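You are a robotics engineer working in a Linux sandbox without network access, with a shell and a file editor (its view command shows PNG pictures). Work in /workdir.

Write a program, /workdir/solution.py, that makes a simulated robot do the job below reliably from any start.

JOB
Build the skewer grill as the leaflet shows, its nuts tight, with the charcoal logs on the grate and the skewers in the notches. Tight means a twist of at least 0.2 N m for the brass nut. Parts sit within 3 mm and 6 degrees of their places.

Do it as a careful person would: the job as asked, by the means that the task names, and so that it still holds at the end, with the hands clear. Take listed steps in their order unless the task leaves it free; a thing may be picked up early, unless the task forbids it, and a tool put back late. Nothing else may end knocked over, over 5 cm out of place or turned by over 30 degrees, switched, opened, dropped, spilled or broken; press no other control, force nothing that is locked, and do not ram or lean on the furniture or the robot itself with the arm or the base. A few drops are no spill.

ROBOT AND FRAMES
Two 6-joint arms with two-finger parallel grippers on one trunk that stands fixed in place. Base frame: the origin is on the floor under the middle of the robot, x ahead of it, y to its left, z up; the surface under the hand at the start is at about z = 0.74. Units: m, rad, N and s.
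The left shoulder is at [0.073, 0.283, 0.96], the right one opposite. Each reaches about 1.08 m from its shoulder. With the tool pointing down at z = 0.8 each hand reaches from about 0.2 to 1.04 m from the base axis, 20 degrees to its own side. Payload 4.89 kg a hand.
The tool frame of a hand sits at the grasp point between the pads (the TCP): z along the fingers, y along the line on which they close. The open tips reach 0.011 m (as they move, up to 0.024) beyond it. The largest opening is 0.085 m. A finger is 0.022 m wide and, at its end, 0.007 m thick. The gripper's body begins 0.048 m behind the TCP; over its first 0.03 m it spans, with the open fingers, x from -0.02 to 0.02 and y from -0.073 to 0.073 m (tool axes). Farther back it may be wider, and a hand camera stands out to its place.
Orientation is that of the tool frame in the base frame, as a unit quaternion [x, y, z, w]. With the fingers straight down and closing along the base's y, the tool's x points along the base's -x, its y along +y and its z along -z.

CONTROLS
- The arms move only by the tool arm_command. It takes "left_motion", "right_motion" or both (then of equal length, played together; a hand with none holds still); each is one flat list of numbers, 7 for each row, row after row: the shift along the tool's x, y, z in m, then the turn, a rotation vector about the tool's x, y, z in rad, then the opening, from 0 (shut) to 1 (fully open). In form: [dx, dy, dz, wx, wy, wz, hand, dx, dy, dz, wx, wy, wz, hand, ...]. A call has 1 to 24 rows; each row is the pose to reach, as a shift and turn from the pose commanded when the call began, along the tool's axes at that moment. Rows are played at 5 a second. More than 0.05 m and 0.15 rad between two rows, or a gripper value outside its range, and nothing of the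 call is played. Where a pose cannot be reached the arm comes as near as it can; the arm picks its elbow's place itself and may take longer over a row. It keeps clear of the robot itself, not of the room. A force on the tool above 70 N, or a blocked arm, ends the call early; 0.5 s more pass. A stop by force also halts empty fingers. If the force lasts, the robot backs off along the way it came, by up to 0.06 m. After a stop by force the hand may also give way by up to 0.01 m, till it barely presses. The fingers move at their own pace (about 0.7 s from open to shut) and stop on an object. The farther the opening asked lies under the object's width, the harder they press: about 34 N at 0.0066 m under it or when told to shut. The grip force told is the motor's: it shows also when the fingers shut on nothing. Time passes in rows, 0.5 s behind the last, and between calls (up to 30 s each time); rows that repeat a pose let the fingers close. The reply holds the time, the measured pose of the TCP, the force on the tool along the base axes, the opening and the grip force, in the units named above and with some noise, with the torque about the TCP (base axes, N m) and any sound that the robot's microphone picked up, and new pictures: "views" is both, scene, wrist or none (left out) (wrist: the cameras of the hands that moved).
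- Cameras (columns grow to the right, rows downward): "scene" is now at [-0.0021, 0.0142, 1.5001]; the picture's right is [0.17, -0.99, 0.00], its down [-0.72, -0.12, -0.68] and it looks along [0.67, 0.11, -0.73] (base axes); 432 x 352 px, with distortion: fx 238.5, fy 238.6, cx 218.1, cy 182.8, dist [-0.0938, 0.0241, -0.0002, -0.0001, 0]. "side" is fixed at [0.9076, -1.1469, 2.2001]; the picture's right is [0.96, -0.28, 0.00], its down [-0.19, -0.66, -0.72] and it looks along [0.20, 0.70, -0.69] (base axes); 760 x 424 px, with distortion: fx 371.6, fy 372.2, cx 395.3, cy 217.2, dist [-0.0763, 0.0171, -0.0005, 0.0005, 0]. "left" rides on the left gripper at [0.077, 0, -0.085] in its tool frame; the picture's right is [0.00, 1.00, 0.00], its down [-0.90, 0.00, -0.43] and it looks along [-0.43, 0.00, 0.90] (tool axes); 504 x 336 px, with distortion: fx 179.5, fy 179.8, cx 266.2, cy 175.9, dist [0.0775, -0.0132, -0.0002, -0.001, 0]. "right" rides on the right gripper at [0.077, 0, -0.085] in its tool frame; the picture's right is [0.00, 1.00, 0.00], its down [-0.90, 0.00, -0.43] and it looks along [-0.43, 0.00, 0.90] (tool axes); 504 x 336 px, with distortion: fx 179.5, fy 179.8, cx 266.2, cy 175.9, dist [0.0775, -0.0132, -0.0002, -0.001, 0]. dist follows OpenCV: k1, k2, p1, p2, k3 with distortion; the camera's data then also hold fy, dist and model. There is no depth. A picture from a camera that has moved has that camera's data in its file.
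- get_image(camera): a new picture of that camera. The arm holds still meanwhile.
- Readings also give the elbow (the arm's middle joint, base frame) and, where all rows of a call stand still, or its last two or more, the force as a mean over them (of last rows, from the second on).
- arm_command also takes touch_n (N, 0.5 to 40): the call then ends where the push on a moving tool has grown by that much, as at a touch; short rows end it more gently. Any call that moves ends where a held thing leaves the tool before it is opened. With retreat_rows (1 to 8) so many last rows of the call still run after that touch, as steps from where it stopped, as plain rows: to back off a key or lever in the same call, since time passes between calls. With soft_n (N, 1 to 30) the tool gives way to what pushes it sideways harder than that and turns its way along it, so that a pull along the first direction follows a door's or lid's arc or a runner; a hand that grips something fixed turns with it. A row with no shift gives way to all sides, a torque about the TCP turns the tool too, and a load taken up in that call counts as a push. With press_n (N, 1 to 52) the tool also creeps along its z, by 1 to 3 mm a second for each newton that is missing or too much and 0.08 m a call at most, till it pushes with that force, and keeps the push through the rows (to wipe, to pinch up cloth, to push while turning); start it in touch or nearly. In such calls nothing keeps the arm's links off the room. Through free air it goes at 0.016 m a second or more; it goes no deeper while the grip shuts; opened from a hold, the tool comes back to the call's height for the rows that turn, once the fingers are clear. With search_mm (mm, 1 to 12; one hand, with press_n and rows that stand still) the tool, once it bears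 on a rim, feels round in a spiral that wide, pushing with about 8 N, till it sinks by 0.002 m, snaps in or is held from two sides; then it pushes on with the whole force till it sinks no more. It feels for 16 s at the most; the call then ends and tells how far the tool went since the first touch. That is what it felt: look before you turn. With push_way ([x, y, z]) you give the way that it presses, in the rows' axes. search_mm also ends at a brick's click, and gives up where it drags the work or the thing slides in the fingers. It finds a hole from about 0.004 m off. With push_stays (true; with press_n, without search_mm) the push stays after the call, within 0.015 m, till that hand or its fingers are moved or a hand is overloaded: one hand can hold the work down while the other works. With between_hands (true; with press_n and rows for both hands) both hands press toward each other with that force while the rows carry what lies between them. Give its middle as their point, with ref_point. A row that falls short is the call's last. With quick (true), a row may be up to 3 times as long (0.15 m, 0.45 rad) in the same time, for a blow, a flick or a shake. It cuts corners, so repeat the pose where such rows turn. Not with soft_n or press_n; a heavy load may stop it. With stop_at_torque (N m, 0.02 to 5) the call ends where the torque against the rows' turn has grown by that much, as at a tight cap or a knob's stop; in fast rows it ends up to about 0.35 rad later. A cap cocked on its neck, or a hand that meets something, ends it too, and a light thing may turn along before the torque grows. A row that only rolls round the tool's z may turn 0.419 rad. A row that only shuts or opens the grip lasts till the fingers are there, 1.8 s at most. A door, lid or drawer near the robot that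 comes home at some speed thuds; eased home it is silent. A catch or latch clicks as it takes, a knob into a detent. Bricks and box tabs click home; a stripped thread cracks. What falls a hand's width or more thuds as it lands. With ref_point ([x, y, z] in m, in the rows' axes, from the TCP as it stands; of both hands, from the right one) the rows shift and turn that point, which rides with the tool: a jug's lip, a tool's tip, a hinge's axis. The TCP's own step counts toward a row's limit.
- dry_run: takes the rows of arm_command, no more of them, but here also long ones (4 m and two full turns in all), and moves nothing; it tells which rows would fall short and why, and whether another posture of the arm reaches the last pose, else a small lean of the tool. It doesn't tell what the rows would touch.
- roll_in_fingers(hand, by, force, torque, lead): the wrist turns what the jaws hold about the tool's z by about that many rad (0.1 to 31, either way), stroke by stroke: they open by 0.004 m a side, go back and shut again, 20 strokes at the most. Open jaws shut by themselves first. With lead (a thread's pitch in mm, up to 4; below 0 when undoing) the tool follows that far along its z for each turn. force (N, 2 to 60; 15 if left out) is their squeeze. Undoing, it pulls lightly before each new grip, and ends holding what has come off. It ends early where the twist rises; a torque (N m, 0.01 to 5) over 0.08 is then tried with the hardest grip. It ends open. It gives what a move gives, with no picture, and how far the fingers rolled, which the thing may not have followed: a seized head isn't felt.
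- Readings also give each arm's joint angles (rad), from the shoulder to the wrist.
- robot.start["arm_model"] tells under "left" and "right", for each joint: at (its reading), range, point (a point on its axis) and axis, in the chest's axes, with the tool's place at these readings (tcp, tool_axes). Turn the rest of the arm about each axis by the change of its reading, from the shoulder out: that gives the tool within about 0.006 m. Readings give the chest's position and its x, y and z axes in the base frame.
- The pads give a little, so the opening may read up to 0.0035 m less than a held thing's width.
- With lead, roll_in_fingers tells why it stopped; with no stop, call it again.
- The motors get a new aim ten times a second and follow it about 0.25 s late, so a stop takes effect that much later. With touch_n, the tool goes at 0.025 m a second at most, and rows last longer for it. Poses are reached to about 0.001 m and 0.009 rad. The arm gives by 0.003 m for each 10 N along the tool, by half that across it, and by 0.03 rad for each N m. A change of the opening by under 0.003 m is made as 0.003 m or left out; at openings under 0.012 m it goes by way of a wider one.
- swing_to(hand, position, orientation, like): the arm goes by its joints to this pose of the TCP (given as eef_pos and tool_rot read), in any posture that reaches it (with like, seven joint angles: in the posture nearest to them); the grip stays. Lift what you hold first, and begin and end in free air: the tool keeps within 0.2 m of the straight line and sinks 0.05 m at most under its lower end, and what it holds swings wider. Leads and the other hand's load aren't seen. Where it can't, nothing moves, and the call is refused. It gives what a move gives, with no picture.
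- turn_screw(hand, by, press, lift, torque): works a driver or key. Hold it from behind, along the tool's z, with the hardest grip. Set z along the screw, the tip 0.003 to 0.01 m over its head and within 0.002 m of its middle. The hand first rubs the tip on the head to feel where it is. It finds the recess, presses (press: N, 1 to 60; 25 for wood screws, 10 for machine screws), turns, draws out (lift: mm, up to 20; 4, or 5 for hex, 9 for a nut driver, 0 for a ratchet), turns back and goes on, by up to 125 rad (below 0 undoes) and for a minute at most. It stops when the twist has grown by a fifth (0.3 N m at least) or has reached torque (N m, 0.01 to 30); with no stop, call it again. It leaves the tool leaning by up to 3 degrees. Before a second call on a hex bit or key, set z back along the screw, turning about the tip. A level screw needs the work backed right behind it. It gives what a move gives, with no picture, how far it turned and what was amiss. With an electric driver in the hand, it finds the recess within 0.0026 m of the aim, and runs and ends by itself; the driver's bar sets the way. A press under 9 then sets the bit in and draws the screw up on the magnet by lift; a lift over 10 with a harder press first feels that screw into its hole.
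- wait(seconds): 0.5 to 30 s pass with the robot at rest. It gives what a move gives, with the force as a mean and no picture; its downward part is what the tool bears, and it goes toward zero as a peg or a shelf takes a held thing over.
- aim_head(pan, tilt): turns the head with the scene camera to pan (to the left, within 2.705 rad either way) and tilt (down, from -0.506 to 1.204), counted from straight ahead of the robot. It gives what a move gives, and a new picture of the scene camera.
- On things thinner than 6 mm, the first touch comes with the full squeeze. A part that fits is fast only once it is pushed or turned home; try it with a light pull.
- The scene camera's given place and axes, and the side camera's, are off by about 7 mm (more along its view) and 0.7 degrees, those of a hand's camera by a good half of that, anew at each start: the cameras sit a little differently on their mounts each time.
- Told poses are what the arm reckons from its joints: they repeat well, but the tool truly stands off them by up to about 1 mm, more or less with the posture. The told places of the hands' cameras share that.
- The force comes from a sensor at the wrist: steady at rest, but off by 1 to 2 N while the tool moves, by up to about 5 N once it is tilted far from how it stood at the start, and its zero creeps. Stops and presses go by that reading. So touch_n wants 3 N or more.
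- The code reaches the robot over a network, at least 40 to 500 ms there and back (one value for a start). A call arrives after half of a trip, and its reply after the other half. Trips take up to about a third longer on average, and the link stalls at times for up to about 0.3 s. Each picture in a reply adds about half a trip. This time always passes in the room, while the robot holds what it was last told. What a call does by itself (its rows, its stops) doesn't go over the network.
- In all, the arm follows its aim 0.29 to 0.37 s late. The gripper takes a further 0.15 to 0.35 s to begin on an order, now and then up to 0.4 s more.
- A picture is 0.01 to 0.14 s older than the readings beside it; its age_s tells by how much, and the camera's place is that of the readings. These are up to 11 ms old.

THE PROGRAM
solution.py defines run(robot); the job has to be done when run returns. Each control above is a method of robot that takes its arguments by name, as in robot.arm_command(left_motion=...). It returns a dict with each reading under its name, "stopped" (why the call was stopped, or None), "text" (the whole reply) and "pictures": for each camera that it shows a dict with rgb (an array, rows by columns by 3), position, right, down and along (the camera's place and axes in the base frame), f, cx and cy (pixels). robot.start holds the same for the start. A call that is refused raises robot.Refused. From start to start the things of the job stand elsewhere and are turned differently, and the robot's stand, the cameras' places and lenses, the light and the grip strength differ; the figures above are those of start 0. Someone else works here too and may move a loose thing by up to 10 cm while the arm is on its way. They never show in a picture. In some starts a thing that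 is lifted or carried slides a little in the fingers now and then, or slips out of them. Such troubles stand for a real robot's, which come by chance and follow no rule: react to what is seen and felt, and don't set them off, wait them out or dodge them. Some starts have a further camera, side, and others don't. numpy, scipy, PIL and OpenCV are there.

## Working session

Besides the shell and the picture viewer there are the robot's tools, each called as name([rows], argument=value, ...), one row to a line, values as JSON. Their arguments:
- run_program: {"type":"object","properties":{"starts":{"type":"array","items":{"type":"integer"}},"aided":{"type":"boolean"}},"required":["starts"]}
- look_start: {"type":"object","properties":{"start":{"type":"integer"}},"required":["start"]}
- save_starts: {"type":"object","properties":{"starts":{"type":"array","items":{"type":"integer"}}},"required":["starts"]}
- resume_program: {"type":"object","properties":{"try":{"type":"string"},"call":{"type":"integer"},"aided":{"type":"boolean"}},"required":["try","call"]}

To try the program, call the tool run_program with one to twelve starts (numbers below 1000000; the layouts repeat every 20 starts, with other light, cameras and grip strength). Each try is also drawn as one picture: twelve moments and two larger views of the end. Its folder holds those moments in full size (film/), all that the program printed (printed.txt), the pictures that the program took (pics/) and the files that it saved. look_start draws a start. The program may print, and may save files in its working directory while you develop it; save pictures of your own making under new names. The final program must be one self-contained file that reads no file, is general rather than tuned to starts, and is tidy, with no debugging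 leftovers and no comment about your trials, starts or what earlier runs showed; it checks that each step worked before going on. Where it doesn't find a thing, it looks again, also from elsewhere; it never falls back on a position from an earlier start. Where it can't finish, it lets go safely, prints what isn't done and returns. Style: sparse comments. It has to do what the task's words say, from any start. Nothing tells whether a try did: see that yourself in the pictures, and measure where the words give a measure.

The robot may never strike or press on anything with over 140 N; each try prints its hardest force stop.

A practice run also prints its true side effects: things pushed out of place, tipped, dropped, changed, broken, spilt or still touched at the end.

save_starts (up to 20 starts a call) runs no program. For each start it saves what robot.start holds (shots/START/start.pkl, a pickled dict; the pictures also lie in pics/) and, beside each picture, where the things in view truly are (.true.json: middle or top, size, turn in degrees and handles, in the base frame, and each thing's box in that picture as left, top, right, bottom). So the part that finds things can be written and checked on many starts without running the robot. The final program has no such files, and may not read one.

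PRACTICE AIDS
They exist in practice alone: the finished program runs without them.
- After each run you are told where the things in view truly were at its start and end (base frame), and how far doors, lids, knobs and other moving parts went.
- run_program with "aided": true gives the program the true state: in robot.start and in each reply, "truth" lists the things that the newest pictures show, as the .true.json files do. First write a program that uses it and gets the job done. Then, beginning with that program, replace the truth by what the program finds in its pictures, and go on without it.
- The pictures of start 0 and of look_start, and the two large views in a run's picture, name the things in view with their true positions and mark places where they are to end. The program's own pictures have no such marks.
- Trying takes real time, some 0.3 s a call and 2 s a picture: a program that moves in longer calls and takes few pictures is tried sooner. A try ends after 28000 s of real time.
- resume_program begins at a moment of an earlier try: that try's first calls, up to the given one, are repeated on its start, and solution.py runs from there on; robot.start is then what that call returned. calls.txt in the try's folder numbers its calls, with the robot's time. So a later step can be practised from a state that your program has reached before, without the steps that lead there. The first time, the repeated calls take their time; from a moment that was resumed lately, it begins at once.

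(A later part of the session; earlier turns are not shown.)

```bash
cd /workdir && cat src/40_arm.py src/45_grips.py
```

```text
# ---------------------------------------------------------------- arms

DOWN = np.diag([-1.0, 1.0, -1.0, 1.0])
GRIPPERS = {}
NO_WAY = 100
SPAN = 0.811
WEDGE = Shape([np.vstack([box((-213, 213), (-4, 165), (0,)), box((-213, 213), (148, 165), (272,))])], step=12)


class Trouble(Exception):
    """Something went otherwise than planned; a new look may mend it."""


class Stuck(Exception):
    """The job cannot go on."""


def gripper(opening):
    key = round(opening / 0.002)
    if key not in GRIPPERS:
        GRIPPERS[key] = Shape(finger_solids(key * 0.002) + PALM + HOUSINGS, step=7)
    return GRIPPERS[key]


def clearance(shape, T, things, enough=0.03):
    """The least gap between a shape at T and the things; below zero where they overlap."""
    least, middle = enough, apply(T, shape.middle)
    for thing in things:
        other = WEDGE if thing.kind == 'leaflet' else thing.shape
        if np.linalg.norm(thing.middle - middle) > shape.radius + other.radius + enough:
            continue
        between = inv(thing.T) @ T
        for solid, points in ((other, apply(between, shape.points)), (shape, apply(inv(between), other.points))):
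            points = points[((points > solid.low - enough) & (points < solid.high + enough)).all(1)]
            if len(points):
                least = min(least, -solid.depth(points).max())
    return least


def lean_and_yaw(T):
    up = -T[:3, 2]
    lean = unit(np.cross((0, 0, 1), up)) * np.arccos(np.clip(up[2], -1, 1))
    return lean, yaw_of(twist(np.r_[0, 0, 0, -lean]) @ T @ DOWN)


def tool_pose(xyz, yaw, lean=(0, 0, 0)):
    return twist(np.r_[xyz, lean]) @ pose(yaw=yaw) @ DOWN


def told_tool(reply, side):
    T = pose(reply[side + '_eef_pos'])
    T[:3, :3] = Rotation.from_quat(reply[side + '_tool_rot']).as_matrix()
    return T


class Arm:
    def __init__(self, robot, side):
        self.robot, self.side, self.sign = robot, side, 1 if side == 'left' else -1
        model = robot.start['arm_model'][side]
        self.base = np.add(robot.start['chest position'], model['point'][0])
        self.camera = Camera(inv(told_tool(robot.start, side)) @ camera_pose(robot.start['pictures'][side]))
        self.grip, self.held, self.hold = STROKE, None, None
        self.read(robot.start)

    def read(self, reply):
        side = self.side
        self.T = told_tool(reply, side)
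        self.opening, self.force = reply[side + '_opening'], np.array(reply[side + '_force'])
        self.stopped, self.view = reply['stopped'], None
        picture = (reply.get('pictures') or {}).get(side)
        if picture:
            self.view = View(self.camera, picture, self.T, self.opening)
        if self.held:
            self.held.T = self.T @ self.hold
            if 'left the tool' in (self.stopped or '') or self.opening < 0.0015:
                kind, self.held = self.held.kind, None
                raise Trouble(f'the {kind} has slipped out of the fingers')

    def posture(self, T):
        """The arm's heading, how far it is stretched, and the turn of its last joint, for a tool pose."""
        wrist = T[:3, 3] - 0.242 * T[:3, 2] - self.base
        heading = np.arctan2(wrist[1], wrist[0]) + self.sign * np.arcsin(min(1, 0.134 / np.hypot(*wrist[:2])))
        c, s = np.cos(heading), np.sin(heading)
        joint = wrist - 0.1 * unit(np.cross(T[:3, 2], (-s, c, 0)))
        return heading, np.hypot(joint @ (c, s, 0), joint[2]), wrap(lean_and_yaw(T)[1] - heading)

    def strain(self, *poses):
        """Zero for easy poses, 1 at the limits of reach, more beyond them."""
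        postures = [self.posture(T) for T in poses]
        return max(max(0, (span - 0.7) / (SPAN - 0.702), (0.3 - span) / 0.1, (abs(roll) - 2.6) / 0.33) for _, span, roll in postures)

    def effort(self, T, lift):
        strain = self.strain(T, raised(T, lift))
        return strain ** 2 + NO_WAY * (strain > 1)

    def line(self, A, B, step=0.04):
        (lean_a, _), (lean_b, _) = lean_and_yaw(A), lean_and_yaw(B)
        (head_a, _, roll_a), (head_b, _, roll_b) = self.posture(A), self.posture(B)
        turn = abs(head_b + roll_b - head_a - roll_a) + 0.3 * abs(head_b - head_a) + np.linalg.norm(lean_b - lean_a)
        count = max(np.linalg.norm(B[:3, 3] - A[:3, 3]) / step, turn / 0.13, 1)
        if count <= 1.5:
            shares = np.arange(1, np.ceil(count) + 1) / np.ceil(count)
        else:
            shares = np.cumsum([0.5] + [1] * int(np.ceil(count - 1)) + [0.5])
        out = []
        for t in shares / shares[-1]:
            xyz, lean = A[:3, 3] + t * (B[:3, 3] - A[:3, 3]), lean_a + t * (lean_b - lean_a)
            heading = self.posture(tool_pose(xyz, 0, lean))[0]
            out.append(self.within_reach(tool_pose(xyz, heading + roll_a + t * (roll_b - roll_a), lean)))
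        return out

    def within_reach(self, T):
        for _ in range(3):
            T = pose(max(0, self.posture(T)[1] - SPAN) * unit((self.base - T[:3, 3]) * (1, 1, 0))) @ T
        return T

    def path(self, goals, step=0.04):
        return [T for A, B in zip([self.T] + goals, goals) for T in self.line(A, B, step)]

    def rows(self, poses):
        return [float(x) for T in poses for x in (*untwist(inv(self.T) @ T), self.grip / STROKE)]

    def move(self, *goals, step=0.04, look=False, grip=None):
        if grip is not None:
            self.grip = float(np.clip(grip, 0, STROKE))
        play({self: self.path(list(goals), step) if goals else [self.T]}, look)

    def feel(self, goal, force, look=False):
        """Moves slowly to the goal. Tells whether a touch ended the move."""
        play({self: self.path([goal], 0.005)}, look, touch_n=force)
        return self.stopped is not None

    def home_in(self, goal):
        """Moves till the ends of the held part lie as the goal has them."""
        ends = apply(self.hold, box(*zip(self.held.shape.low, self.held.shape.high)))
        for _ in range(4):
            self.move(goal)
            if abs(apply(self.T, ends) - apply(goal, ends))[:, :2].max() < 0.5 * MM:
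                break

    def roll(self, **options):
        reply = self.robot.roll_in_fingers(hand=self.side, **options)
        self.read(reply)
        self.grip = self.opening
        return reply.get('fingers rolled', 0)


def play(paths, look=False, **options):
    """Plays the arms' paths together. A touch that was asked for ends them early; any other stop is a trouble."""
    count = max(map(len, paths.values())) + look
    for first in range(0, count, 24):
        rows = range(first, min(first + 24, count))
        motions = {arm.side + '_motion': arm.rows([poses[min(i, len(poses) - 1)] for i in rows]) for arm, poses in paths.items()}
        if look and (options or rows[-1] == count - 1):
            options['views'] = 'wrist'
        reply = next(iter(paths)).robot.arm_command(**motions, **options)
        for arm in paths:
            arm.read(reply)
        if reply['stopped'] and 'touch_n' not in options:
            raise Trouble(f'an arm was stopped: {reply["stopped"]}')
        if reply['stopped']:
            break


# ---------------------------------------------------------------- grips

# For upright parts: the width between the pads, then heights of the finger tips and shifts along the part, the best first: mm.
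GRIPS = {'grate': (58, (5,), (-35, 35, 0)), 'log': (32, (5, 9), (0, -12, 12)), 'long brick': (18, (35, 47), (0, -15, 15, -30, 30)),
         'short brick': (18, (35, 47), (0, -15, 15)), 'rail': (4, (7,), (0, -46, 46)), 'nut': (25, (3,), (0,)),
         'skewer': (4, (5,), (80, -80))}
# For parts that lie any way: the lines on which the fingers can close, and the width there in mm.
JAWS = {'grate': [((Y,), 58), ((Z,), 18)], 'log': [(fan(Z, Y, 3, np.pi), 28), (fan(Y, Z, 3, np.pi), 32), ((X,), 60)],
        'long brick': [((Y,), 18), ((Z,), 60)], 'short brick': [((Y,), 18), ((Z,), 60)], 'rail': [((Y,), 4), ((Y, Z), 22)],
        'nut': [(fan(X, Y, 8, np.pi), 25), ((Z,), 14.2)], 'skewer': [(fan(Y, Z, 12, np.pi), 4)]}
WEIGHTS = {'grate': 4, 'rail': 2.8, 'long brick': 1.5, 'short brick': 1.2, 'log': 0.4, 'nut': 0.4, 'skewer': 0.3}
MOST_LEAN = 0.96

# A grasp is the tool's pose in the part's axes; a take adds the arm, the opening, and a slight lean that the grip undoes.
Grasp = collections.namedtuple('Grasp', 'cost T width')
Take = collections.namedtuple('Take', 'cost arm grasp opening approach')


def turns_of(kind):
    count = 12 if kind == 'nut' else 2
    return [pose(yaw=a) for a in np.arange(count) * 2 * np.pi / count]


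def pad_axes(tool):
    """Axes between the pads: y along the line on which they close, z as near to straight up as their plane allows."""
    close = tool[:3, 1]
    return axes(tool[:3, 3], close, unit(Z - close * close[2]))


def pinch(shift, width, tips, lean):
    """The tool's pose in an upright part's axes, leaning about the line on which the fingers close."""
    tip = np.array([shift - 11 * np.cos(lean) * np.sin(2 * lean), 0, tips + 11 * abs(np.sin(lean))]) * MM
    return pose(tip, pitch=lean) @ pose((0, 0, tip_reach(width * MM))) @ DOWN


@functools.cache
def upright_grasps(kind):
    """The grasps in which a part can be put in its place. A leaning hand holds a heavy part by its middle only."""
    width, heights, shifts = GRIPS[kind]
    leans = (0,) if kind == 'nut' else (0, -45, 45) if kind == 'grate' else (0, -15, 15, -30, 30)
    grasps = [Grasp((lean / 15) ** 2 + WEIGHTS[kind] * abs(shift) / 50 + 2 * (tips != heights[0]),
                    turn @ pinch(shift, width, tips, np.radians(lean)), width * MM)
              for turn, tips, shift, lean in itertools.product(turns_of(kind), heights, shifts, leans)
              if not (lean and shift and WEIGHTS[kind] > 2)]
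    return sorted(grasps, key=lambda grasp: grasp.cost)


def landing(kind, grasp, width):
    """The cheapest (cost, pose over the origin) in which to set a held part down: upright, or as near to it as can be."""
    shape, back, best = SHAPES[kind], -grasp[:3, 2], (NO_WAY, None)
    for ups, regrips, slack in RESTS[kind]:
        up = max(ups, key=lambda up: up @ back)
        lean = angle_between(up, back)
        tilt = np.clip(lean - 0.7, 0, slack)
        cost = 8 * regrips + 2 * (lean - tilt) ** 2 + 3 * tilt
        if lean - tilt < MOST_LEAN and cost < best[0]:
            up = Rotation.from_rotvec(unit(turning(up, back)) * tilt).apply(up)
            T = twist(np.r_[0, 0, 0, turning(up, Z)]) @ pose(-shape.middle)
            T = raised(T, -shape.lowest(T))
            if min(gripper(min(STROKE, width + spare)).lowest(T @ grasp) for spare in (0, 0.01)) > 0.0015:
                best = cost, T
    return best


def faces(shape, close, width):
    """Points of a part's middle plane where both pads would bear on it, and those where it is too thick for them."""
    plane = axes(shape.middle, close, unit(np.cross(close, X + 1e-6 * Y)))
    low, high = (f(apply(inv(plane), shape.corners), axis=0) for f in (np.min, np.max))
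    points = apply(plane, box(np.arange(low[0] + 0.0005, high[0], 0.001), (0,), np.arange(low[2] + 0.0005, high[2], 0.001)))
    bears, thick = ([shape.depth(points + side * (width / 2 + extra) * close) > 0 for side in (1, -1)] for extra in (-0.0005, 0.001))
    return points[np.all(bears, axis=0)], points[np.any(thick, axis=0)]


def pad_places(part, A, width, bearing, thick):
    """Grasps with the tool's axes along those of A, rated by how deep, how wide and how near its middle they hold the part."""
    (x, _, z), (thick_x, _, thick_z) = (apply(inv(A), points).T for points in (bearing, thick))
    centre = apply(inv(A), part.shape.inner.mean(0))[::2]
    found = []
    for aside in np.arange(np.ceil(x.min() / 0.006), x.max() / 0.006) * 0.006:
        strip = np.stack([x, z], -1)[abs(x - aside) < 0.011]
        first = strip[:, 1].min(initial=1)
        last = min(strip[:, 1].max(initial=-1) + 0.008, thick_z[abs(thick_x - aside) < 0.013].min(initial=1) - 0.002)
        for tip in np.arange(first + 0.004, min(last, first + 0.045), 0.0025):
            patch = strip[(strip[:, 1] < tip) & (strip[:, 1] > tip - 0.038)]
            if len(patch) > 15:
                load = WEIGHTS[part.kind] * np.linalg.norm(patch.mean(0) - centre) / np.linalg.norm(patch.std(0))
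                cost = (load / 8) ** 2 + 4 * max(0, 1 - (tip - first) / 0.014) ** 2 + 40 * abs(patch[:, 0].mean() - aside)
                found += [(cost, len(patch), A @ pose((aside, 0, tip - tip_reach(width))))] * int(load < 16)
    most = max((area for _, area, _ in found), default=1)
    return [(cost + 2 * (1 - area / most) ** 2, T) for cost, area, T in found]


def any_grasps(part):
    """The grasps in which a part can be lifted as it lies and set down again, the cheapest first."""
    down, grasps = -part.T[2, :3], []
    for close, width in [(close, width * MM) for ways, width in JAWS[part.kind] for close in ways if abs(close @ down) < 0.75]:
        bearing, thick = faces(part.shape, close, width)
        plumb = axes(part.shape.middle, close, unit(down - close * (close @ down)))
        for lean in np.radians((0, -12, 12, -25, 25, -37, 37, -45, 45, -52, 52)):
            A = plumb @ pose(pitch=lean)
            tilt = angle_between(A[:3, 2], down)
            places = pad_places(part, A, width, bearing, thick) if tilt < MOST_LEAN else []
            for (cost, T), flip in itertools.product(places, (np.eye(4), pose(yaw=np.pi))):
                if gripper(width).lowest(part.T @ T @ flip) > TABLE + 0.0015:
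                    grasps.append(Grasp(cost + 2 * tilt ** 2 + landing(part.kind, T @ flip, width)[0], T @ flip, width))
    return sorted((grasp for grasp in grasps if grasp.cost < NO_WAY), key=lambda grasp: grasp.cost)


def hand_gap(T, opening, things):
    """The room round the hand at a pose; the table counts only where the hand all but touches it."""
    hand = gripper(opening)
    return clearance(hand, T, things) if hand.lowest(T) > TABLE + 0.0015 else -1
```

```bash
cd /workdir && sed -n 1,330p src/50_job.py
```

```text
# ---------------------------------------------------------------- the job

# Where the parts go, in the leaflet's order and the frame's own axes: mm and a turn.
PLACES = {
    'grate': [(0, 0, FLOOR, 0)],
    'log': [(u, 0, FLOOR + 18, 0) for u in (0, -70.5, 70.5)],
    'long brick': [(u, v, FLOOR, 0) for u in (-63.4, 63.4) for v in (-STUD_V, STUD_V)],
    'short brick': [(u, 0, FLOOR, QUARTER) for u in (-STUD_U, STUD_U)],
    'rail': [(0, v, POST, 0) for v in (-STUD_V, STUD_V)],
    'nut': [(u, v, POST + 5, 0) for u, v in ((STUD_U, STUD_V), (-STUD_U, -STUD_V), (STUD_U, -STUD_V), (-STUD_U, STUD_V))],
    'skewer': [(u, 0, POST + 2, QUARTER) for u in NOTCHES],
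}

# Heights over its seat at which a part meets its guides, under which it has gone in, and at which the fingers
# have to stop; then the shift allowed: mm.
Fit = collections.namedtuple('Fit', 'entry inside stop play')
FITS = {kind: Fit(*np.array(mm) * MM) for kind, mm in {
    'grate': (9, 6, 4.5, 4), 'log': (2, 4, 0, 2.3), 'long brick': (60, 8, 0, 4), 'short brick': (60, 8, 0, 4),
    'rail': (17, 6, 0, 4), 'nut': (12, 9, 0, 4), 'skewer': (10, 3, 0, 2.3)}.items()}

SURVEY = [(0.52, 0.15, 0, 0), (0.72, 0.15, 0, 0), (0.80, 0.38, 50, 10), (0.76, 0.58, -50, 0),
          (0.60, 0.40, -100, 15), (0.50, 0.55, -20, -10), (0.60, 0.42, 80, 10), (0.66, 0.36, 0, 20)]
HIGH = 1.05
CLEAR = TABLE + 0.135
TIGHT = 0.32
STEPS = 80

NEAR_FRAME = leeway(5, 5, 0.3, 1e-4, 1e-4, 0.03)
SEATED = leeway(5, 5, 0.2, 0.002, 0.002, 0.1)

# Where a part that did not go in is tried next: along and across it in mm, and a turn.
TRIALS = [(0, 0, 0), (0, 0, 0), (1.2, 0, 0), (-1.2, 0, 0), (0, 1.2, 0), (0, -1.2, 0), (0, 0, 0.008), (0, 0, -0.008)]


def seat_of(place):
    return pose(np.array(place[:3]) * MM, place[3])


class Job:
    def __init__(self, robot):
        self.robot = robot
        self.arms = [Arm(robot, 'left'), Arm(robot, 'right')]
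        self.fixtures, self.loose, self.placed = {}, [], {}
        self.table = self.frame_began = None
        self.active, self.failures = self.arms[0], []

    @property
    def frame(self):
        return self.fixtures['frame']

    def scene(self, *without):
        things = [*self.fixtures.values(), *self.loose, *self.placed.values()] + [arm.held for arm in self.arms if arm.held]
        return [t for t in things if t not in without]

    def open_places(self, kind):
        return [place for place in PLACES[kind] if (kind, place) not in self.placed]

    def missing(self, kind):
        return len(self.open_places(kind)) - sum(t.kind == kind for t in self.loose)

    def next_kind(self):
        return next((kind for kind in PLACES if self.open_places(kind)), None)

    def on_frame(self, part):
        return clearance(part.shape, part.T, [self.frame, *self.placed.values()]) < 0.004 or within(self.frame.footprint(), part.middle[:2])

    # -------- getting about

    @staticmethod
    def parking(arm):
        return tool_pose((0.45, 0.6 * arm.sign, 1.1), 0)

    def park(self, arm):
        if np.linalg.norm(arm.T[:3, 3] - self.parking(arm)[:3, 3]) > 0.02:
            arm.move(*self.route(arm, self.parking(arm)))

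    def route(self, arm, goal):
        """Up, across and down to the goal, round the leaflet if it is in the way."""
        carried = [(gripper(arm.opening), np.eye(4))] + [(arm.held.shape, arm.hold) for _ in [0] if arm.held]
        things, best = self.scene(arm.held), None
        hang = max(T[2, 3] - shape.lowest(T @ at) for shape, at in carried for T in (arm.T, goal))
        for lift, back in ((0, 0), (0, 0.1), (0.05, 0), (0, 0.2), (0.05, 0.2), (0, 0.3), (0.17, 0)):
            way = [raised(T, max(0, CLEAR + hang + lift - T[2, 3])) for T in (arm.T, goal)]
            if back:
                x = max(way[0][0, 3], way[1][0, 3]) - back
                way[1:1] = [pose((min(0, x - T[0, 3]), 0, 0)) @ T for T in way]
            poses = [T for A, B in zip(way, way[1:]) for T in arm.line(A, B)]
            gap = min(clearance(shape, T @ at, things) for shape, at in carried for T in poses)
            worth = min(gap, 0.015) - 0.1 * max(0, arm.strain(*poses) - 1)
            if best is None or worth > best[0] + 0.002:
                best = worth, way
            if worth >= 0.015:
                break
        way = [arm.T] + best[1]
        return [B for A, B in zip(way, way[1:]) if not np.allclose(A, B, atol=1e-3) and not np.allclose(B, goal, atol=1e-3)] + [goal]

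    def travel(self, arm, goal, **options):
        for other in self.arms:
            if other is not arm:
                self.park(other)
        self.active = arm
        if 'grip' in options and arm.T[2, 3] < CLEAR - 0.005:
            arm.move(raised(arm.T, CLEAR - arm.T[2, 3]))
        arm.move(*self.route(arm, goal), **options)

    # -------- looking

    def look_everywhere(self):
        left, right = self.arms
        if self.fixtures:
            self.park(self.active)
        play({arm: arm.path([tool_pose((*arm.T[:2, 3], HIGH + 0.03), 0)]) for arm in self.arms})
        views = []
        for x, y, yaw, pitch in SURVEY:
            goal = pose((x, y, HIGH), np.radians(yaw), np.radians(pitch)) @ DOWN
            play({left: left.path([goal]), right: right.path([pose((0, -0.62, 0)) @ goal])}, look=True)
            views += [arm.view for arm in self.arms]
        play({arm: arm.path([self.parking(arm)]) for arm in self.arms})
        return views, WORKTOP

    def look_round(self, spot):
        """Three pictures of a spot, from a little way off to three sides."""
        def poses(arm):
            heading = arm.posture(tool_pose((*spot, 0.97), 0))[0]
            goals = [pose((*spot, 0.97), heading + turn) @ pose((0.01, 0, 0)) @ DOWN for turn in (-1.8, 0, 1.8)]
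            return [self.drawn_in(arm, goal) for goal in goals]

        arm = min(self.arms, key=lambda a: a.strain(tool_pose((*spot, 0.97), 0)) + 0.5 * (a is not self.active))
        views = []
        for goal in poses(arm)[::1 if arm.posture(arm.T)[2] < 0 else -1]:
            self.travel(arm, goal, look=True, grip=STROKE)
            views.append(arm.view)
        return views, (spot[0] - 0.22, spot[0] + 0.22, spot[1] - 0.22, spot[1] + 0.22)

    def drawn_in(self, arm, goal):
        """The goal, moved toward the robot as far as reach and the leaflet call for."""
        back = unit((arm.base - goal[:3, 3]) * (1, 1, 0))
        for _ in range(15):
            if arm.posture(goal)[1] > 0.79 or clearance(gripper(STROKE), goal, self.fixtures.values()) < 0.02:
                goal = pose(0.02 * back) @ goal
        return goal

    def survey(self):
        views, area = self.look_everywhere()
        self.table = table_outline(views)
        rough = []
        for kind in ('leaflet', 'frame', 'board', 'grate', 'rail', 'short brick', 'long brick', 'log'):
            rough += guesses(kind, len(PLACES.get(kind, [0])), views, rough, self.table)
        fit([t for t in rough if t.kind not in ('grate', 'board')], views, rough, cameras=[arm.camera for arm in self.arms],
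            reaches=(6, 6, 5, 5, 4, 4, 3, 3, 2, 2, 1.5, 1))
        for kind in ('leaflet', 'frame', 'board'):
            self.find_fixture(kind, views, area)
        if 'frame' not in self.fixtures:
            raise Stuck('the frame is not in sight')
        for kind in ('grate', 'rail', 'short brick', 'long brick', 'log', 'skewer', 'nut'):
            count = len(PLACES[kind])
            for part in confirmed(guesses(kind, count + 2, views, self.scene(), self.table), count, views, self.scene(), self.table):
                self.admit(part, views)
        self.frame_began = self.frame.T[:3, 3]
        for arm in self.arms:
            self.calibrate(arm, [v for v in views if v.camera is arm.camera])

    def calibrate(self, arm, views):
        """Finds how a hand camera sits, from close pictures of the frame with the wrist turned five ways."""
        spot = (*self.frame.T[:2, 3] + (-0.03, 0.09 * arm.sign), 0.92)
        for turn in (2.6, 1.3, 0, -1.3, -2.6):
            self.travel(arm, self.drawn_in(arm, tool_pose(spot, arm.posture(tool_pose(spot, 0))[0] + turn)), look=True)
            views.append(arm.view)
        steady = [t for t in self.scene() if t.kind in ('frame', 'long brick', 'short brick', 'rail', 'log')]
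        fit(steady, views, self.scene(), cameras=[arm.camera], reaches=(3, 2, 2, 1.5, 1, 1, 1, 1))
        note('camera', arm.side, untwist(arm.camera.error) * 1000, 'frame', self.frame.T[:2, 3] * 1000)  #DBG

    def take_stock(self, views, area):
        """Checks what is believed to lie in an area against new pictures, and looks there for what is missing."""
        def in_area(xy, margin=0.0):
            return (xy > np.add(area[::2], margin)).all(-1) & (xy < np.add(area[1::2], -margin)).all(-1)

        def stays(thing):
            if not in_area(thing.middle[:2], 0.03):
                return True
            if thing is self.frame:
                return self.frame_stays(nearest_views(views, thing))
            began = thing.T
            score = settle(thing, nearest_views(views, thing), self.scene(), level_leeway(thing), ROUGH)
            note('    stays', thing.kind, untwist(inv(began) @ thing.T) * 1000, score)  #DBG
            if score is None or score < 0.6:
                thing.T = began
            return score is None or score >= 0.4

        def gather():
            for kind in PLACES:
                while self.missing(kind) > 0:
                    part = hunt(kind, views, self.scene(), self.table, lambda xy: in_area(xy) & within(self.table, xy, 0.005))
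                    if part is None:
                        break
                    self.admit(part, views)

        for kind in ('leaflet', 'frame', 'board'):
            if kind not in self.fixtures or not stays(self.fixtures[kind]):
                self.find_fixture(kind, views, area)
        gather()
        before = self.scene()
        self.loose = [t for t in self.loose if stays(t)]
        if in_area(self.frame.middle[:2], 0.03):
            self.inspect(nearest_views(views, self.frame))
        if self.scene() != before:
            gather()

    def admit(self, part, views):
        """Lists a part that has been found: as placed if it sits in an open place, else as loose."""
        if part.kind == 'skewer':
            find_point(part, views, self.scene())
        place = next((place for place in self.open_places(part.kind) if part.kind != 'nut' and self.sits(part, place)), None)
        if place:
            self.placed[part.kind, place] = part
        else:
            self.loose.append(part)

    def find_fixture(self, kind, views, area):
        old = self.fixtures.get(kind)
        known = [t for t in self.fixtures.values() if t is not old]
        for new in confirmed(guesses(kind, 3, views, known, self.table, area), 1, views, known, self.table):
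            self.fixtures[kind] = new
            if old and kind == 'frame':
                new.T = max((new.T @ turn for turn in turns_of(kind)), key=lambda T: T[:3, 0] @ old.T[:3, 0])
                self.carry_placed(old.T)

    def carry_placed(self, frame_was):
        for part in self.placed.values():
            part.T = self.frame.T @ inv(frame_was) @ part.T

    def uncovered(self):
        """The kinds whose placed parts can still be taken out again."""
        kinds = {kind for kind, _ in self.placed}
        covers = {'grate': 'log', 'log': 'skewer', 'long brick': 'rail', 'short brick': 'rail', 'rail': 'nut', 'nut': 'nut'}
        return [kind for kind in kinds if covers.get(kind) not in kinds]

    def seats(self, part, place):
        """The ways round in which a part may sit, in the frame's axes; the skewers all point the same way."""
        seats = [seat_of(place) @ turn for turn in turns_of(part.kind)]
        skewers = [t for t in self.placed.values() if t.kind == part.kind == 'skewer' and t is not part]
        return [T for T in seats if all((self.frame.T @ T)[:3, 0] @ t.T[:3, 0] > 0 for t in skewers[:1])]

    def nearest_seat(self, part, place):
        return max((self.frame.T @ seat for seat in self.seats(part, place)), key=lambda T: T[:3, 0] @ part.T[:3, 0])

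    def misfit(self, part, place):
        """A part's shift and turn from its place."""
        return untwist(inv(self.nearest_seat(part, place)) @ part.T) * (1, 1, 1, part.kind != 'skewer', 1, part.kind != 'nut')

    def sits(self, part, place):
        off = self.misfit(part, place)
        return np.hypot(*off[:2]) < FITS[part.kind].play and abs(off[2]) < 0.003 and abs(off[3:]).max() < 0.08

    def inspect(self, views):
        """Placed parts that are not seen in their places count as missing."""
        for (kind, place), part in list(self.placed.items()):
            if kind in self.uncovered():
                part.T = self.nearest_seat(part, place)
                score = settle(part, views, self.scene(), SEATED, ROUGH)
                note('  sits', kind, place[:2], self.misfit(part, place) * 1000, score)  #DBG
                if score is not None and (score < 0.5 or not self.sits(part, place)):
                    note('UNPLACED', kind, place)  #DBG
                    del self.placed[kind, place]

    def frame_stays(self, views):
        """Fits the frame, together with the finished steps that give good edges. Tells whether it was there."""
        frame, began = self.frame, self.frame.T
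        seats = {part: inv(began) @ part.T for part in self.placed.values()}
        riders = [t for t in seats if t.kind in ('grate', 'long brick', 'short brick', 'rail') and not self.open_places(t.kind)]
        frame.T = pose((*began[:2, 3], TABLE), yaw_of(began))
        self.carry_placed(began)
        fit([frame], views, self.scene(), NEAR_FRAME, riders=riders)
        score = evidence([frame, *riders], views, self.scene())
        note('  frame', untwist(inv(began) @ frame.T) * 1000, score)  #DBG
        there = score is None or score > 0.45
        frame.T = frame.T if there else began
        for part, seat in seats.items():
            part.T = frame.T @ seat
        return there

    def sight_frame(self, arm):
        if not self.frame_stays([arm.view]):
            raise Trouble('the frame is not where it was')

    def sight_held(self, arm):
        """Once lifted, a part may slide down in the fingers, or swing about them if it is held off its middle."""
        part, began = arm.held, arm.held.T
        pads = inv(began) @ pad_axes(arm.T)
        lever = apply(inv(pads), part.shape.middle)[0]
        best = settle(part, [arm.view], self.scene(), leeway(0.1, 0.2, 0.1, 5e-4, 1e-3, 0.004, pads), FINE[2:]), part.T
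        nudges = [pose((0, 0, -drop)) for drop in (0.002, 0.007, 0.012) if part.kind != 'skewer']
        nudges += [pose(pitch=swing * np.sign(lever)) for swing in (0.05, 0.15, 0.3, 0.5, 0.8) if abs(lever) > 0.02]
        sliding = leeway(0.1 + 30 * abs(lever), 0.2, 5, 5e-4, 0.003 + abs(lever), 0.004, pads)
        for nudge in nudges:
            if best[0] is not None and best[0] < (0.45 if part.kind == 'skewer' else 0.85):
                part.T = began @ pads @ nudge @ inv(pads)
                score = settle(part, [arm.view], self.scene(), sliding, ROUGH) or 0
                if score > best[0] + 0.12 and part.middle[2] < apply(began, part.shape.middle)[2]:
                    best = score, part.T
        score, part.T = best
        note('  held', untwist(inv(began) @ part.T) * 1000, score, 'F', arm.force, 'open', arm.opening * 1000)  #DBG
        lost = score is not None and score < 0.35
        part.T = began if lost else part.T
        arm.hold = inv(arm.T) @ part.T
        if lost or angle_between(part.T[:3, 2], began[:3, 2]) > 0.08:
            raise Trouble(f'the {part.kind} does not sit in the fingers as it should')

    def search(self, spot):
        """Looks at a spot, then at the frame, then everywhere, till no part is missing. What turns up far off is looked at again."""
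        for look in (lambda: self.look_round(spot), lambda: self.look_round(self.frame.T[:2, 3]), self.look_everywhere):
            known, (views, area) = self.scene(), look()
            self.take_stock(views, area)
            for part in [t for t in self.loose if t not in known]:
                if part in self.loose and (area is WORKTOP or np.linalg.norm(part.middle[:2] - np.reshape(area, (2, 2)).mean(1)) > 0.1):
                    self.loose.remove(part)
                    self.take_stock(*self.look_round(part.middle[:2]))
            if not any(self.missing(kind) > 0 for kind in PLACES):
                return

    # -------- choosing what to do

    def ways_to_take(self, part, grasps):
        """The takes that the arms can make of a part, the cheapest first."""
        others, takes = self.scene(part), []
        for grasp in grasps:
            if len(takes) > 24 and grasp.cost > min(take.cost for take in takes) + 3 or len(takes) > 150:
                break
```

```bash
cd /workdir && sed -n 330,640p src/50_job.py
```

```text
                break
            way = pad_axes(part.T @ grasp.T)[:3, 2]
            for roll in (0, 0.05, -0.05, 0.1, -0.1, 0.15, -0.15)[:7 if part.upright and not self.on_frame(part) else 1]:
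                approach = pose(roll=roll) @ grasp.T
                tool = part.T @ approach
                efforts = {arm: arm.effort(tool, 0.045) + 0.3 * (arm is not self.active) for arm in self.arms}
                openings = [min(STROKE, grasp.width + spare) for spare in (0.03, 0.02, 0.012, 0.007) if spare > 2.5 * abs(roll) * part.shape.high[2]]
                if min(efforts.values()) >= NO_WAY or -tool[2, 2] < np.cos(MOST_LEAN) or not openings or hand_gap(tool, grasp.width, others) < 0.0005:
                    continue
                gap, opening = max((min(hand_gap(tool, opening, others), (opening - grasp.width) / 2, 0.01), opening) for opening in openings)
                if gap > 0.001 and all(hand_gap(pose(back * way) @ tool, opening, self.scene()) > 0.0005 for back in (0.0, 0.02, 0.05)):
                    for arm in [arm for arm in self.arms if efforts[arm] < NO_WAY]:
                        eye = apply(raised(tool, 0.03), arm.camera.mount[:3, 3])
                        cost = grasp.cost + efforts[arm] + 20 * abs(roll) + 4 * (1 - gap / 0.01) ** 2
                        cost += 2 * hidden_from(eye, apply(part.T, part.shape.inner[:30]), others).mean()
                        cost += 3 * sum(np.allclose(T, tool, atol=0.03) for T in self.failures)
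                        takes.append(Take(cost, arm, grasp, opening, approach))
                    break
        return sorted(takes, key=lambda take: take.cost)

    def upright_takes(self, part):
        return self.ways_to_take(part, upright_grasps(part.kind)) if part.upright or part.kind == 'skewer' else []

    def best_way(self, part, takes, place):
        """The cheapest (cost, take, seat) that brings a part to a place."""
        best, fit_ = (NO_WAY, None, None), FITS[part.kind]
        if clearance(part.shape, self.frame.T @ seat_of(place), [t for t in self.loose if t is not part]) < 0.001:
            return best
        for take, seat in itertools.product(takes, self.seats(part, place)):
            arm, grasp = take.arm, take.grasp
            if take.cost < best[0]:
                tool = self.frame.T @ seat @ grasp.T
                roll = arm.posture(tool)[2]
                cost = take.cost + arm.effort(tool, fit_.entry + 0.005)
                cost += 0.1 * abs(roll) + 0.1 * abs(roll - arm.posture(part.T @ grasp.T)[2])
                if cost < best[0] and hand_gap(raised(tool, fit_.stop), grasp.width + 0.008, self.scene(part)) > 0.001:
                    best = (cost, take, seat)
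        return best

    def resting_place(self, arm, part, grasp, width, keep_clear=()):
        """The cheapest (cost, pose) in which to set a part down on the open table, where both arms reach it."""
        best, others = (NO_WAY, None), self.scene(part) + list(keep_clear)
        level = landing(part.kind, grasp, width)[1]
        if level is None:
            level = inv(pose(part.middle)) @ part.T
            level = raised(level, -part.shape.lowest(level))
        cells = np.stack(np.mgrid[0.3:1.0:0.005, -0.7:0.7:0.005], -1)
        free = within(self.table, cells, 0.01)
        for thing in others:
            free &= ~within(thing.footprint(), cells, -0.03 * (thing.kind == 'leaflet'))
        room = cv2.distanceTransform(np.pad(free[1:-1, 1:-1], 1).astype(np.uint8), cv2.DIST_L2, 3) * 0.005
        outline = apply(level, box(np.linspace(part.shape.low[0], part.shape.high[0], 9), *zip(part.shape.low[1:], part.shape.high[1:])))
        spots, options = cells[::6, ::6].reshape(-1, 2), []
        for yaw in np.arange(12) * np.pi / 6:
            index = ((spots[:, None] + apply(pose(yaw=yaw), outline)[:, :2] - cells[0, 0]) / 0.005).round().astype(int)
            least = room[tuple(np.clip(index, 0, np.array(room.shape) - 1).T)].min(0)
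            cost = 4 * (1 - np.minimum(least / 0.08, 1)) ** 2 + 3 * np.linalg.norm(spots - (0.55, 0), axis=1)
            options += [(cost[i], *spots[i], yaw) for i in np.flatnonzero(least > 0.012)]
        for cost, x, y, yaw in sorted(options)[:500]:
            goal = pose((x, y, TABLE), yaw) @ level
            tool = goal @ grasp
            cost += arm.effort(tool, 0.1) + 3 * sum(np.allclose(T, tool, atol=0.05) for T in self.failures)
            if cost < best[0] and clearance(part.shape, goal, others) > 0.012 and clearance(gripper(width + 0.01), tool, others) > 0.008:
                best = cost, goal
        return best

    def fetch(self, kind):
        """Brings one part of a kind to its place, or to where it can be taken better. What lies astray comes first."""
        strays = [t for t in self.loose if self.on_frame(t) or t.kind == kind and (not t.upright or t.bottom > TABLE + 0.012)]
        first = max(strays, key=lambda t: t.middle[2], default=None)
        if first and first.kind != kind:
            return self.make_way(first)
        parts, places = [t for t in self.loose if t.kind == kind], self.open_places(kind)
        takes = {part: self.upright_takes(part) for part in parts}
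        ways = {(part, place): self.best_way(part, takes[part], place) for part in parts for place in places}
        pairs = min((list(zip(parts, order)) for order in itertools.permutations(places)), key=lambda ps: sum(ways[p][0] for p in ps))
        part, place = min(pairs, key=lambda pair: (pair[0] is not first, ways[pair][0]))
        cost, take, seat = ways[part, place]
        if take is None:
            return self.make_way(part)
        note('choose', kind, part.T[:2, 3] * 1000, place[:2], cost, take.arm.side, 'lean', round(np.degrees(angle_between(-take.grasp.T[:3, 2], Z))), 'gcost', take.grasp.cost, 'open', take.opening * 1000, 'roll', untwist(take.approach @ inv(take.grasp.T))[3])  #DBG
        self.take(part, take)
        self.put(take.arm, place, seat)

    def make_way(self, part, *keep_clear):
        """Sets a part down on the open table, or else the neighbour that hems it in."""
        gaps = {t: clearance(part.shape, part.T, [t], 0.1) for t in self.loose if t is not part}
        for thing in [part] + [t for t in sorted(gaps, key=gaps.get)[:2] if gaps[t] < 0.06]:
            takes = self.upright_takes(thing) or self.ways_to_take(thing, any_grasps(thing))
            ways = [(take, *self.resting_place(take.arm, thing, take.grasp.T, take.grasp.width, keep_clear)) for take in takes[:8]]
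            take, cost, goal = min(ways, key=lambda way: way[0].cost + way[1], default=(None, None, None))
            if goal is not None:
                note('shift', thing.kind, thing.middle * 1000, 'up', thing.T[2, :3] * 100, 'to', goal[:3, 3] * 1000, goal[2, :3] * 100, take.cost, cost, take.arm.side, 'w', take.grasp.width * 1000, take.opening * 1000, 'tool', (thing.T @ take.approach)[:3, 2] * 100)  #DBG
                self.take(thing, take)
                self.lay_down(take.arm, goal)
                return self.search(apply(goal, thing.shape.middle)[:2])
        raise Stuck(f'a {part.kind} lies where no hand can take it')

    def pull_needed(self):
        """The least pull on the empty frame, in its own axes, that brings all four studs within easy reach."""
        def worst(pull):
            tools = [self.frame.T @ pose(pull) @ seat_of(place) @ pinch(0, 25, 3, 0) for place in PLACES['nut']]
            return max(min(arm.posture(raised(tool, 0.017))[1] for arm in self.arms) for tool in tools)

        pulls = [np.array(way) * d for d in np.arange(0, 0.043, 0.003) for way in ((1, 0, 0), (-1, 0, 0), (0, 1, 0), (0, -1, 0))]
        allowed = [pull for pull in pulls if np.linalg.norm(apply(self.frame.T, pull) - self.frame_began) < 0.043]
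        if worst((0, 0, 0)) < 0.802 or not allowed:
            return None
        pull = min(allowed, key=lambda pull: max(worst(pull), 0.79) + 0.01 * np.linalg.norm(pull))
        return pull if np.linalg.norm(pull) > 0.005 else None

    def draw_frame_near(self, pull):
        """Clears the way, then hooks the shut fingers behind the kerb and draws the frame along the table."""
        moved = Thing('frame', self.frame.T @ pose(pull))
        for thing in self.loose:
            if clearance(thing.shape, thing.T, [moved], 0.1) < min(0.025, clearance(thing.shape, thing.T, [self.frame], 0.1) - 0.005):
                return self.make_way(thing, moved)
        way = unit(pull)
        start = way * (0.099, 0.0155, 0) + (0, 0, (FLOOR + 2.5) * MM + tip_reach(0))
        hooks = [pose(start, np.arctan2(way[1], way[0]) + turn) @ DOWN for turn in (0, np.pi)]
        arm, hook = min(itertools.product(self.arms, hooks), key=lambda pair: pair[0].effort(self.frame.T @ pair[1], 0.08))
        note('pull', pull * 1000, arm.side)  #DBG
        self.travel(arm, raised(self.frame.T @ hook, 0.08), look=True, grip=0)
        self.sight_frame(arm)
        arm.move(raised(self.frame.T @ hook, 0.015), step=0.02)
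        if not arm.feel(self.frame.T @ hook, 5):
            arm.feel(self.frame.T @ pose(pull + 0.006 * way) @ hook, 40)
            note('  pulled', arm.stopped, arm.force)  #DBG
            arm.move(pose(-0.006 * self.frame.T[:3, :3] @ way) @ arm.T)
            self.frame.T = self.frame.T @ pose(way * (way @ apply(inv(self.frame.T), arm.T[:3, 3]) - way @ start))
        self.take_stock(*self.look_round(self.frame.T[:2, 3]))

    # -------- taking and putting

    def take(self, part, take):
        _, arm, grasp, opening, approach = take
        way = pad_axes(part.T @ grasp.T)[:3, 2]

        def tool(height=0.0):
            return pose(height * way / way[2]) @ part.T @ approach

        def sight():
            began = part.T
            score = settle(part, [arm.view], self.scene(), level_leeway(part))
            note('  part', untwist(inv(began) @ part.T) * 1000, score)  #DBG
            if score is not None and score < 0.45:
                self.loose.remove(part)
                raise Trouble(f'the {part.kind} is not where it was')

        self.failures.append(tool())
        tips = gripper(grasp.width).lowest(tool())
        low = part.top + 0.015 - tips
        self.travel(arm, tool(max(CLEAR - tips, low + 0.02)), look=True, grip=max(opening, 0.06 * (not self.on_frame(part))))
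        sight()
        if self.on_frame(part):
            low = max(low, TABLE + STUD * MM + 0.01 - tips)
        arm.move(tool(low), look=True, grip=opening)
        sight()
        arm.move(tool(low - 0.008))
        if arm.feel(tool(), 6, look=True) and arm.T[2, 3] > tool(0.003)[2, 3]:
            arm.move(tool(low), step=0.02)
            raise Trouble(f'the fingers met something beside the {part.kind}')
        sight()
        arm.move(grip=0, look=True)
        note('  shut', arm.opening * 1000, arm.force, untwist(inv(tool()) @ arm.T) * 1000)  #DBG
        if not max(0.002, grasp.width - 0.006) < arm.opening < grasp.width + 0.003:
            self.release(arm, opening)
            raise Trouble(f'the fingers did not close on the {part.kind}')
        lift = max(0.03, (TABLE + STUD * MM - part.bottom) * self.on_frame(part))
        part.T = arm.T @ twist(untwist(inv(arm.T) @ tool()) * (1, 0, 1, 0, 1, 0)) @ inv(grasp.T)
        began = part.T  #DBG
        fit([part], [arm.view], self.scene(), leeway(3, 1, 0.1, 5e-4, 1e-3, 0.02, inv(part.T) @ pad_axes(arm.T)), (2, 1.5, 1, 1))
        note('  gripped', untwist(inv(began) @ part.T) * 1000)  #DBG
        self.loose.remove(part)
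        arm.held, arm.hold, down = part, inv(arm.T) @ part.T, arm.T
        if arm.feel(raised(down, lift), 15, look=True):
            arm.feel(down, 15)
            self.release(arm)
            raise Trouble(f'the {part.kind} is caught')
        self.sight_held(arm)

    def release(self, arm, opening=None):
        arm.held = None
        arm.move(grip=opening or arm.opening + 0.008)
        arm.move(pose(pad_axes(arm.T)[:3, 2] * max(0.05, CLEAR - arm.T[2, 3])) @ arm.T, step=0.02)

    def lay_down(self, arm, goal):
        tool = goal @ inv(arm.hold)
        self.travel(arm, raised(tool, 0.1))
        arm.feel(raised(tool, -0.015), 5)
        note('  laid', untwist(inv(goal) @ arm.held.T) * 1000)  #DBG
        self.release(arm)

    def put(self, arm, place, seat):
        part = arm.held
        entry, inside, _, _ = FITS[part.kind]

        def tool(height, trial=(0, 0, 0)):
            return self.frame.T @ seat @ pose((trial[0] * MM, trial[1] * MM, height), trial[2]) @ inv(arm.hold)

        def sight():
            self.sight_held(arm)
            self.sight_frame(arm)

        self.travel(arm, tool(max(entry + 0.015, (STUD + 15 - place[2]) * MM)), look=True)
        sight()
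        for trial in TRIALS:
            arm.move(tool(entry + 0.005), step=0.02, look=True)
            sight()
            arm.home_in(tool(entry + 0.003, trial))
            note('  off', self.misfit(part, place) * 1000, trial)  #DBG
            arm.feel(tool(-0.003, trial), 6)
            off = self.misfit(part, place)
            note('  in', arm.stopped, off * 1000, arm.force)  #DBG
            if off[2] < inside:
                break
        else:
            raise Trouble(f'the {part.kind} does not go into its place')
        if part.kind == 'nut':
            self.screw(arm)
        part.T = self.frame.T @ seat
        self.placed[part.kind, place] = part
        self.release(arm)

    def screw(self, arm):
        """Runs the nut down till the twist rises, which takes some six turns; else it is taken off again."""
        def turn(way, most, **options):
            rolled = 0
            for _ in range(5):
                rolled += abs(arm.roll(by=way * min(31, most + 1 - rolled), lead=way * 1.0, **options))
                note('  screw', arm.stopped, rolled, arm.T[2, 3] * 1000, arm.force, arm.opening * 1000)  #DBG
                if arm.stopped or rolled > most:
                    break
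            return rolled

        rolled = turn(1, 55, torque=TIGHT)
        if rolled > 25 and 'twist' in (arm.stopped or ''):
            return
        turn(-1, rolled + 12)
        if abs(arm.opening - 0.024) < 0.003:
            arm.move(grip=0)
        else:
            self.release(arm)
        raise Trouble('the nut did not run down its stud')

    # -------- the whole job

    def recover(self):
        """Frees the hand and looks at what has happened."""
        arm = self.active
        spot = arm.T[:2, 3]
        if arm.held:
            part = arm.held
            goal = self.resting_place(arm, part, inv(arm.hold), arm.opening)[1]
            if goal is None:
                raise Stuck(f'there is no room to set the {part.kind} down')
            self.lay_down(arm, goal)
            self.take_stock(*self.look_round(part.middle[:2]))
        self.search(spot)

    def build(self):
        self.survey()
        troubled = False
        for _ in range(STEPS):
            kind = self.next_kind()
            try:
                if troubled:
                    self.recover()
                    troubled = False
                elif kind is None:
                    return
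                elif not self.placed and self.pull_needed() is not None and not any(map(self.on_frame, self.loose)):
                    self.draw_frame_near(self.pull_needed())
                elif self.missing(kind) == len(self.open_places(kind)):
                    self.search(self.frame.T[:2, 3])
                    if self.missing(kind) == len(self.open_places(kind)) > 0:
                        raise Stuck(f'a {kind} cannot be found')
                else:
                    self.fetch(kind)
                    if not self.open_places(kind):
                        self.take_stock(*self.look_round(self.frame.T[:2, 3]))
            except (Trouble, self.robot.Refused) as trouble:
                note('TROUBLE', trouble, self.active.T[:3, 3] * 1000)  #DBG
                troubled = True

    def finish(self):
        for arm in sorted(self.arms, key=lambda a: a is not self.active):
            if arm.held:
                arm.feel(raised(arm.T, TABLE - 0.01 - arm.held.shape.lowest(arm.held.T)), 5)
                self.release(arm)
            self.park(arm)


def run(robot):
    job = Job(robot)
    try:
        job.build()
    except (Stuck, Trouble, robot.Refused) as reason:
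        print(f'Stopped: {reason}.')
    try:
        job.finish()
    except (Trouble, robot.Refused) as reason:
        print(f'The arms are not parked: {reason}.')
    left = [f'{len(job.open_places(kind))} x {kind}' for kind in PLACES if job.open_places(kind)]
    print('Not in place: ' + ', '.join(left) + '.' if left else 'The grill is built.')
```

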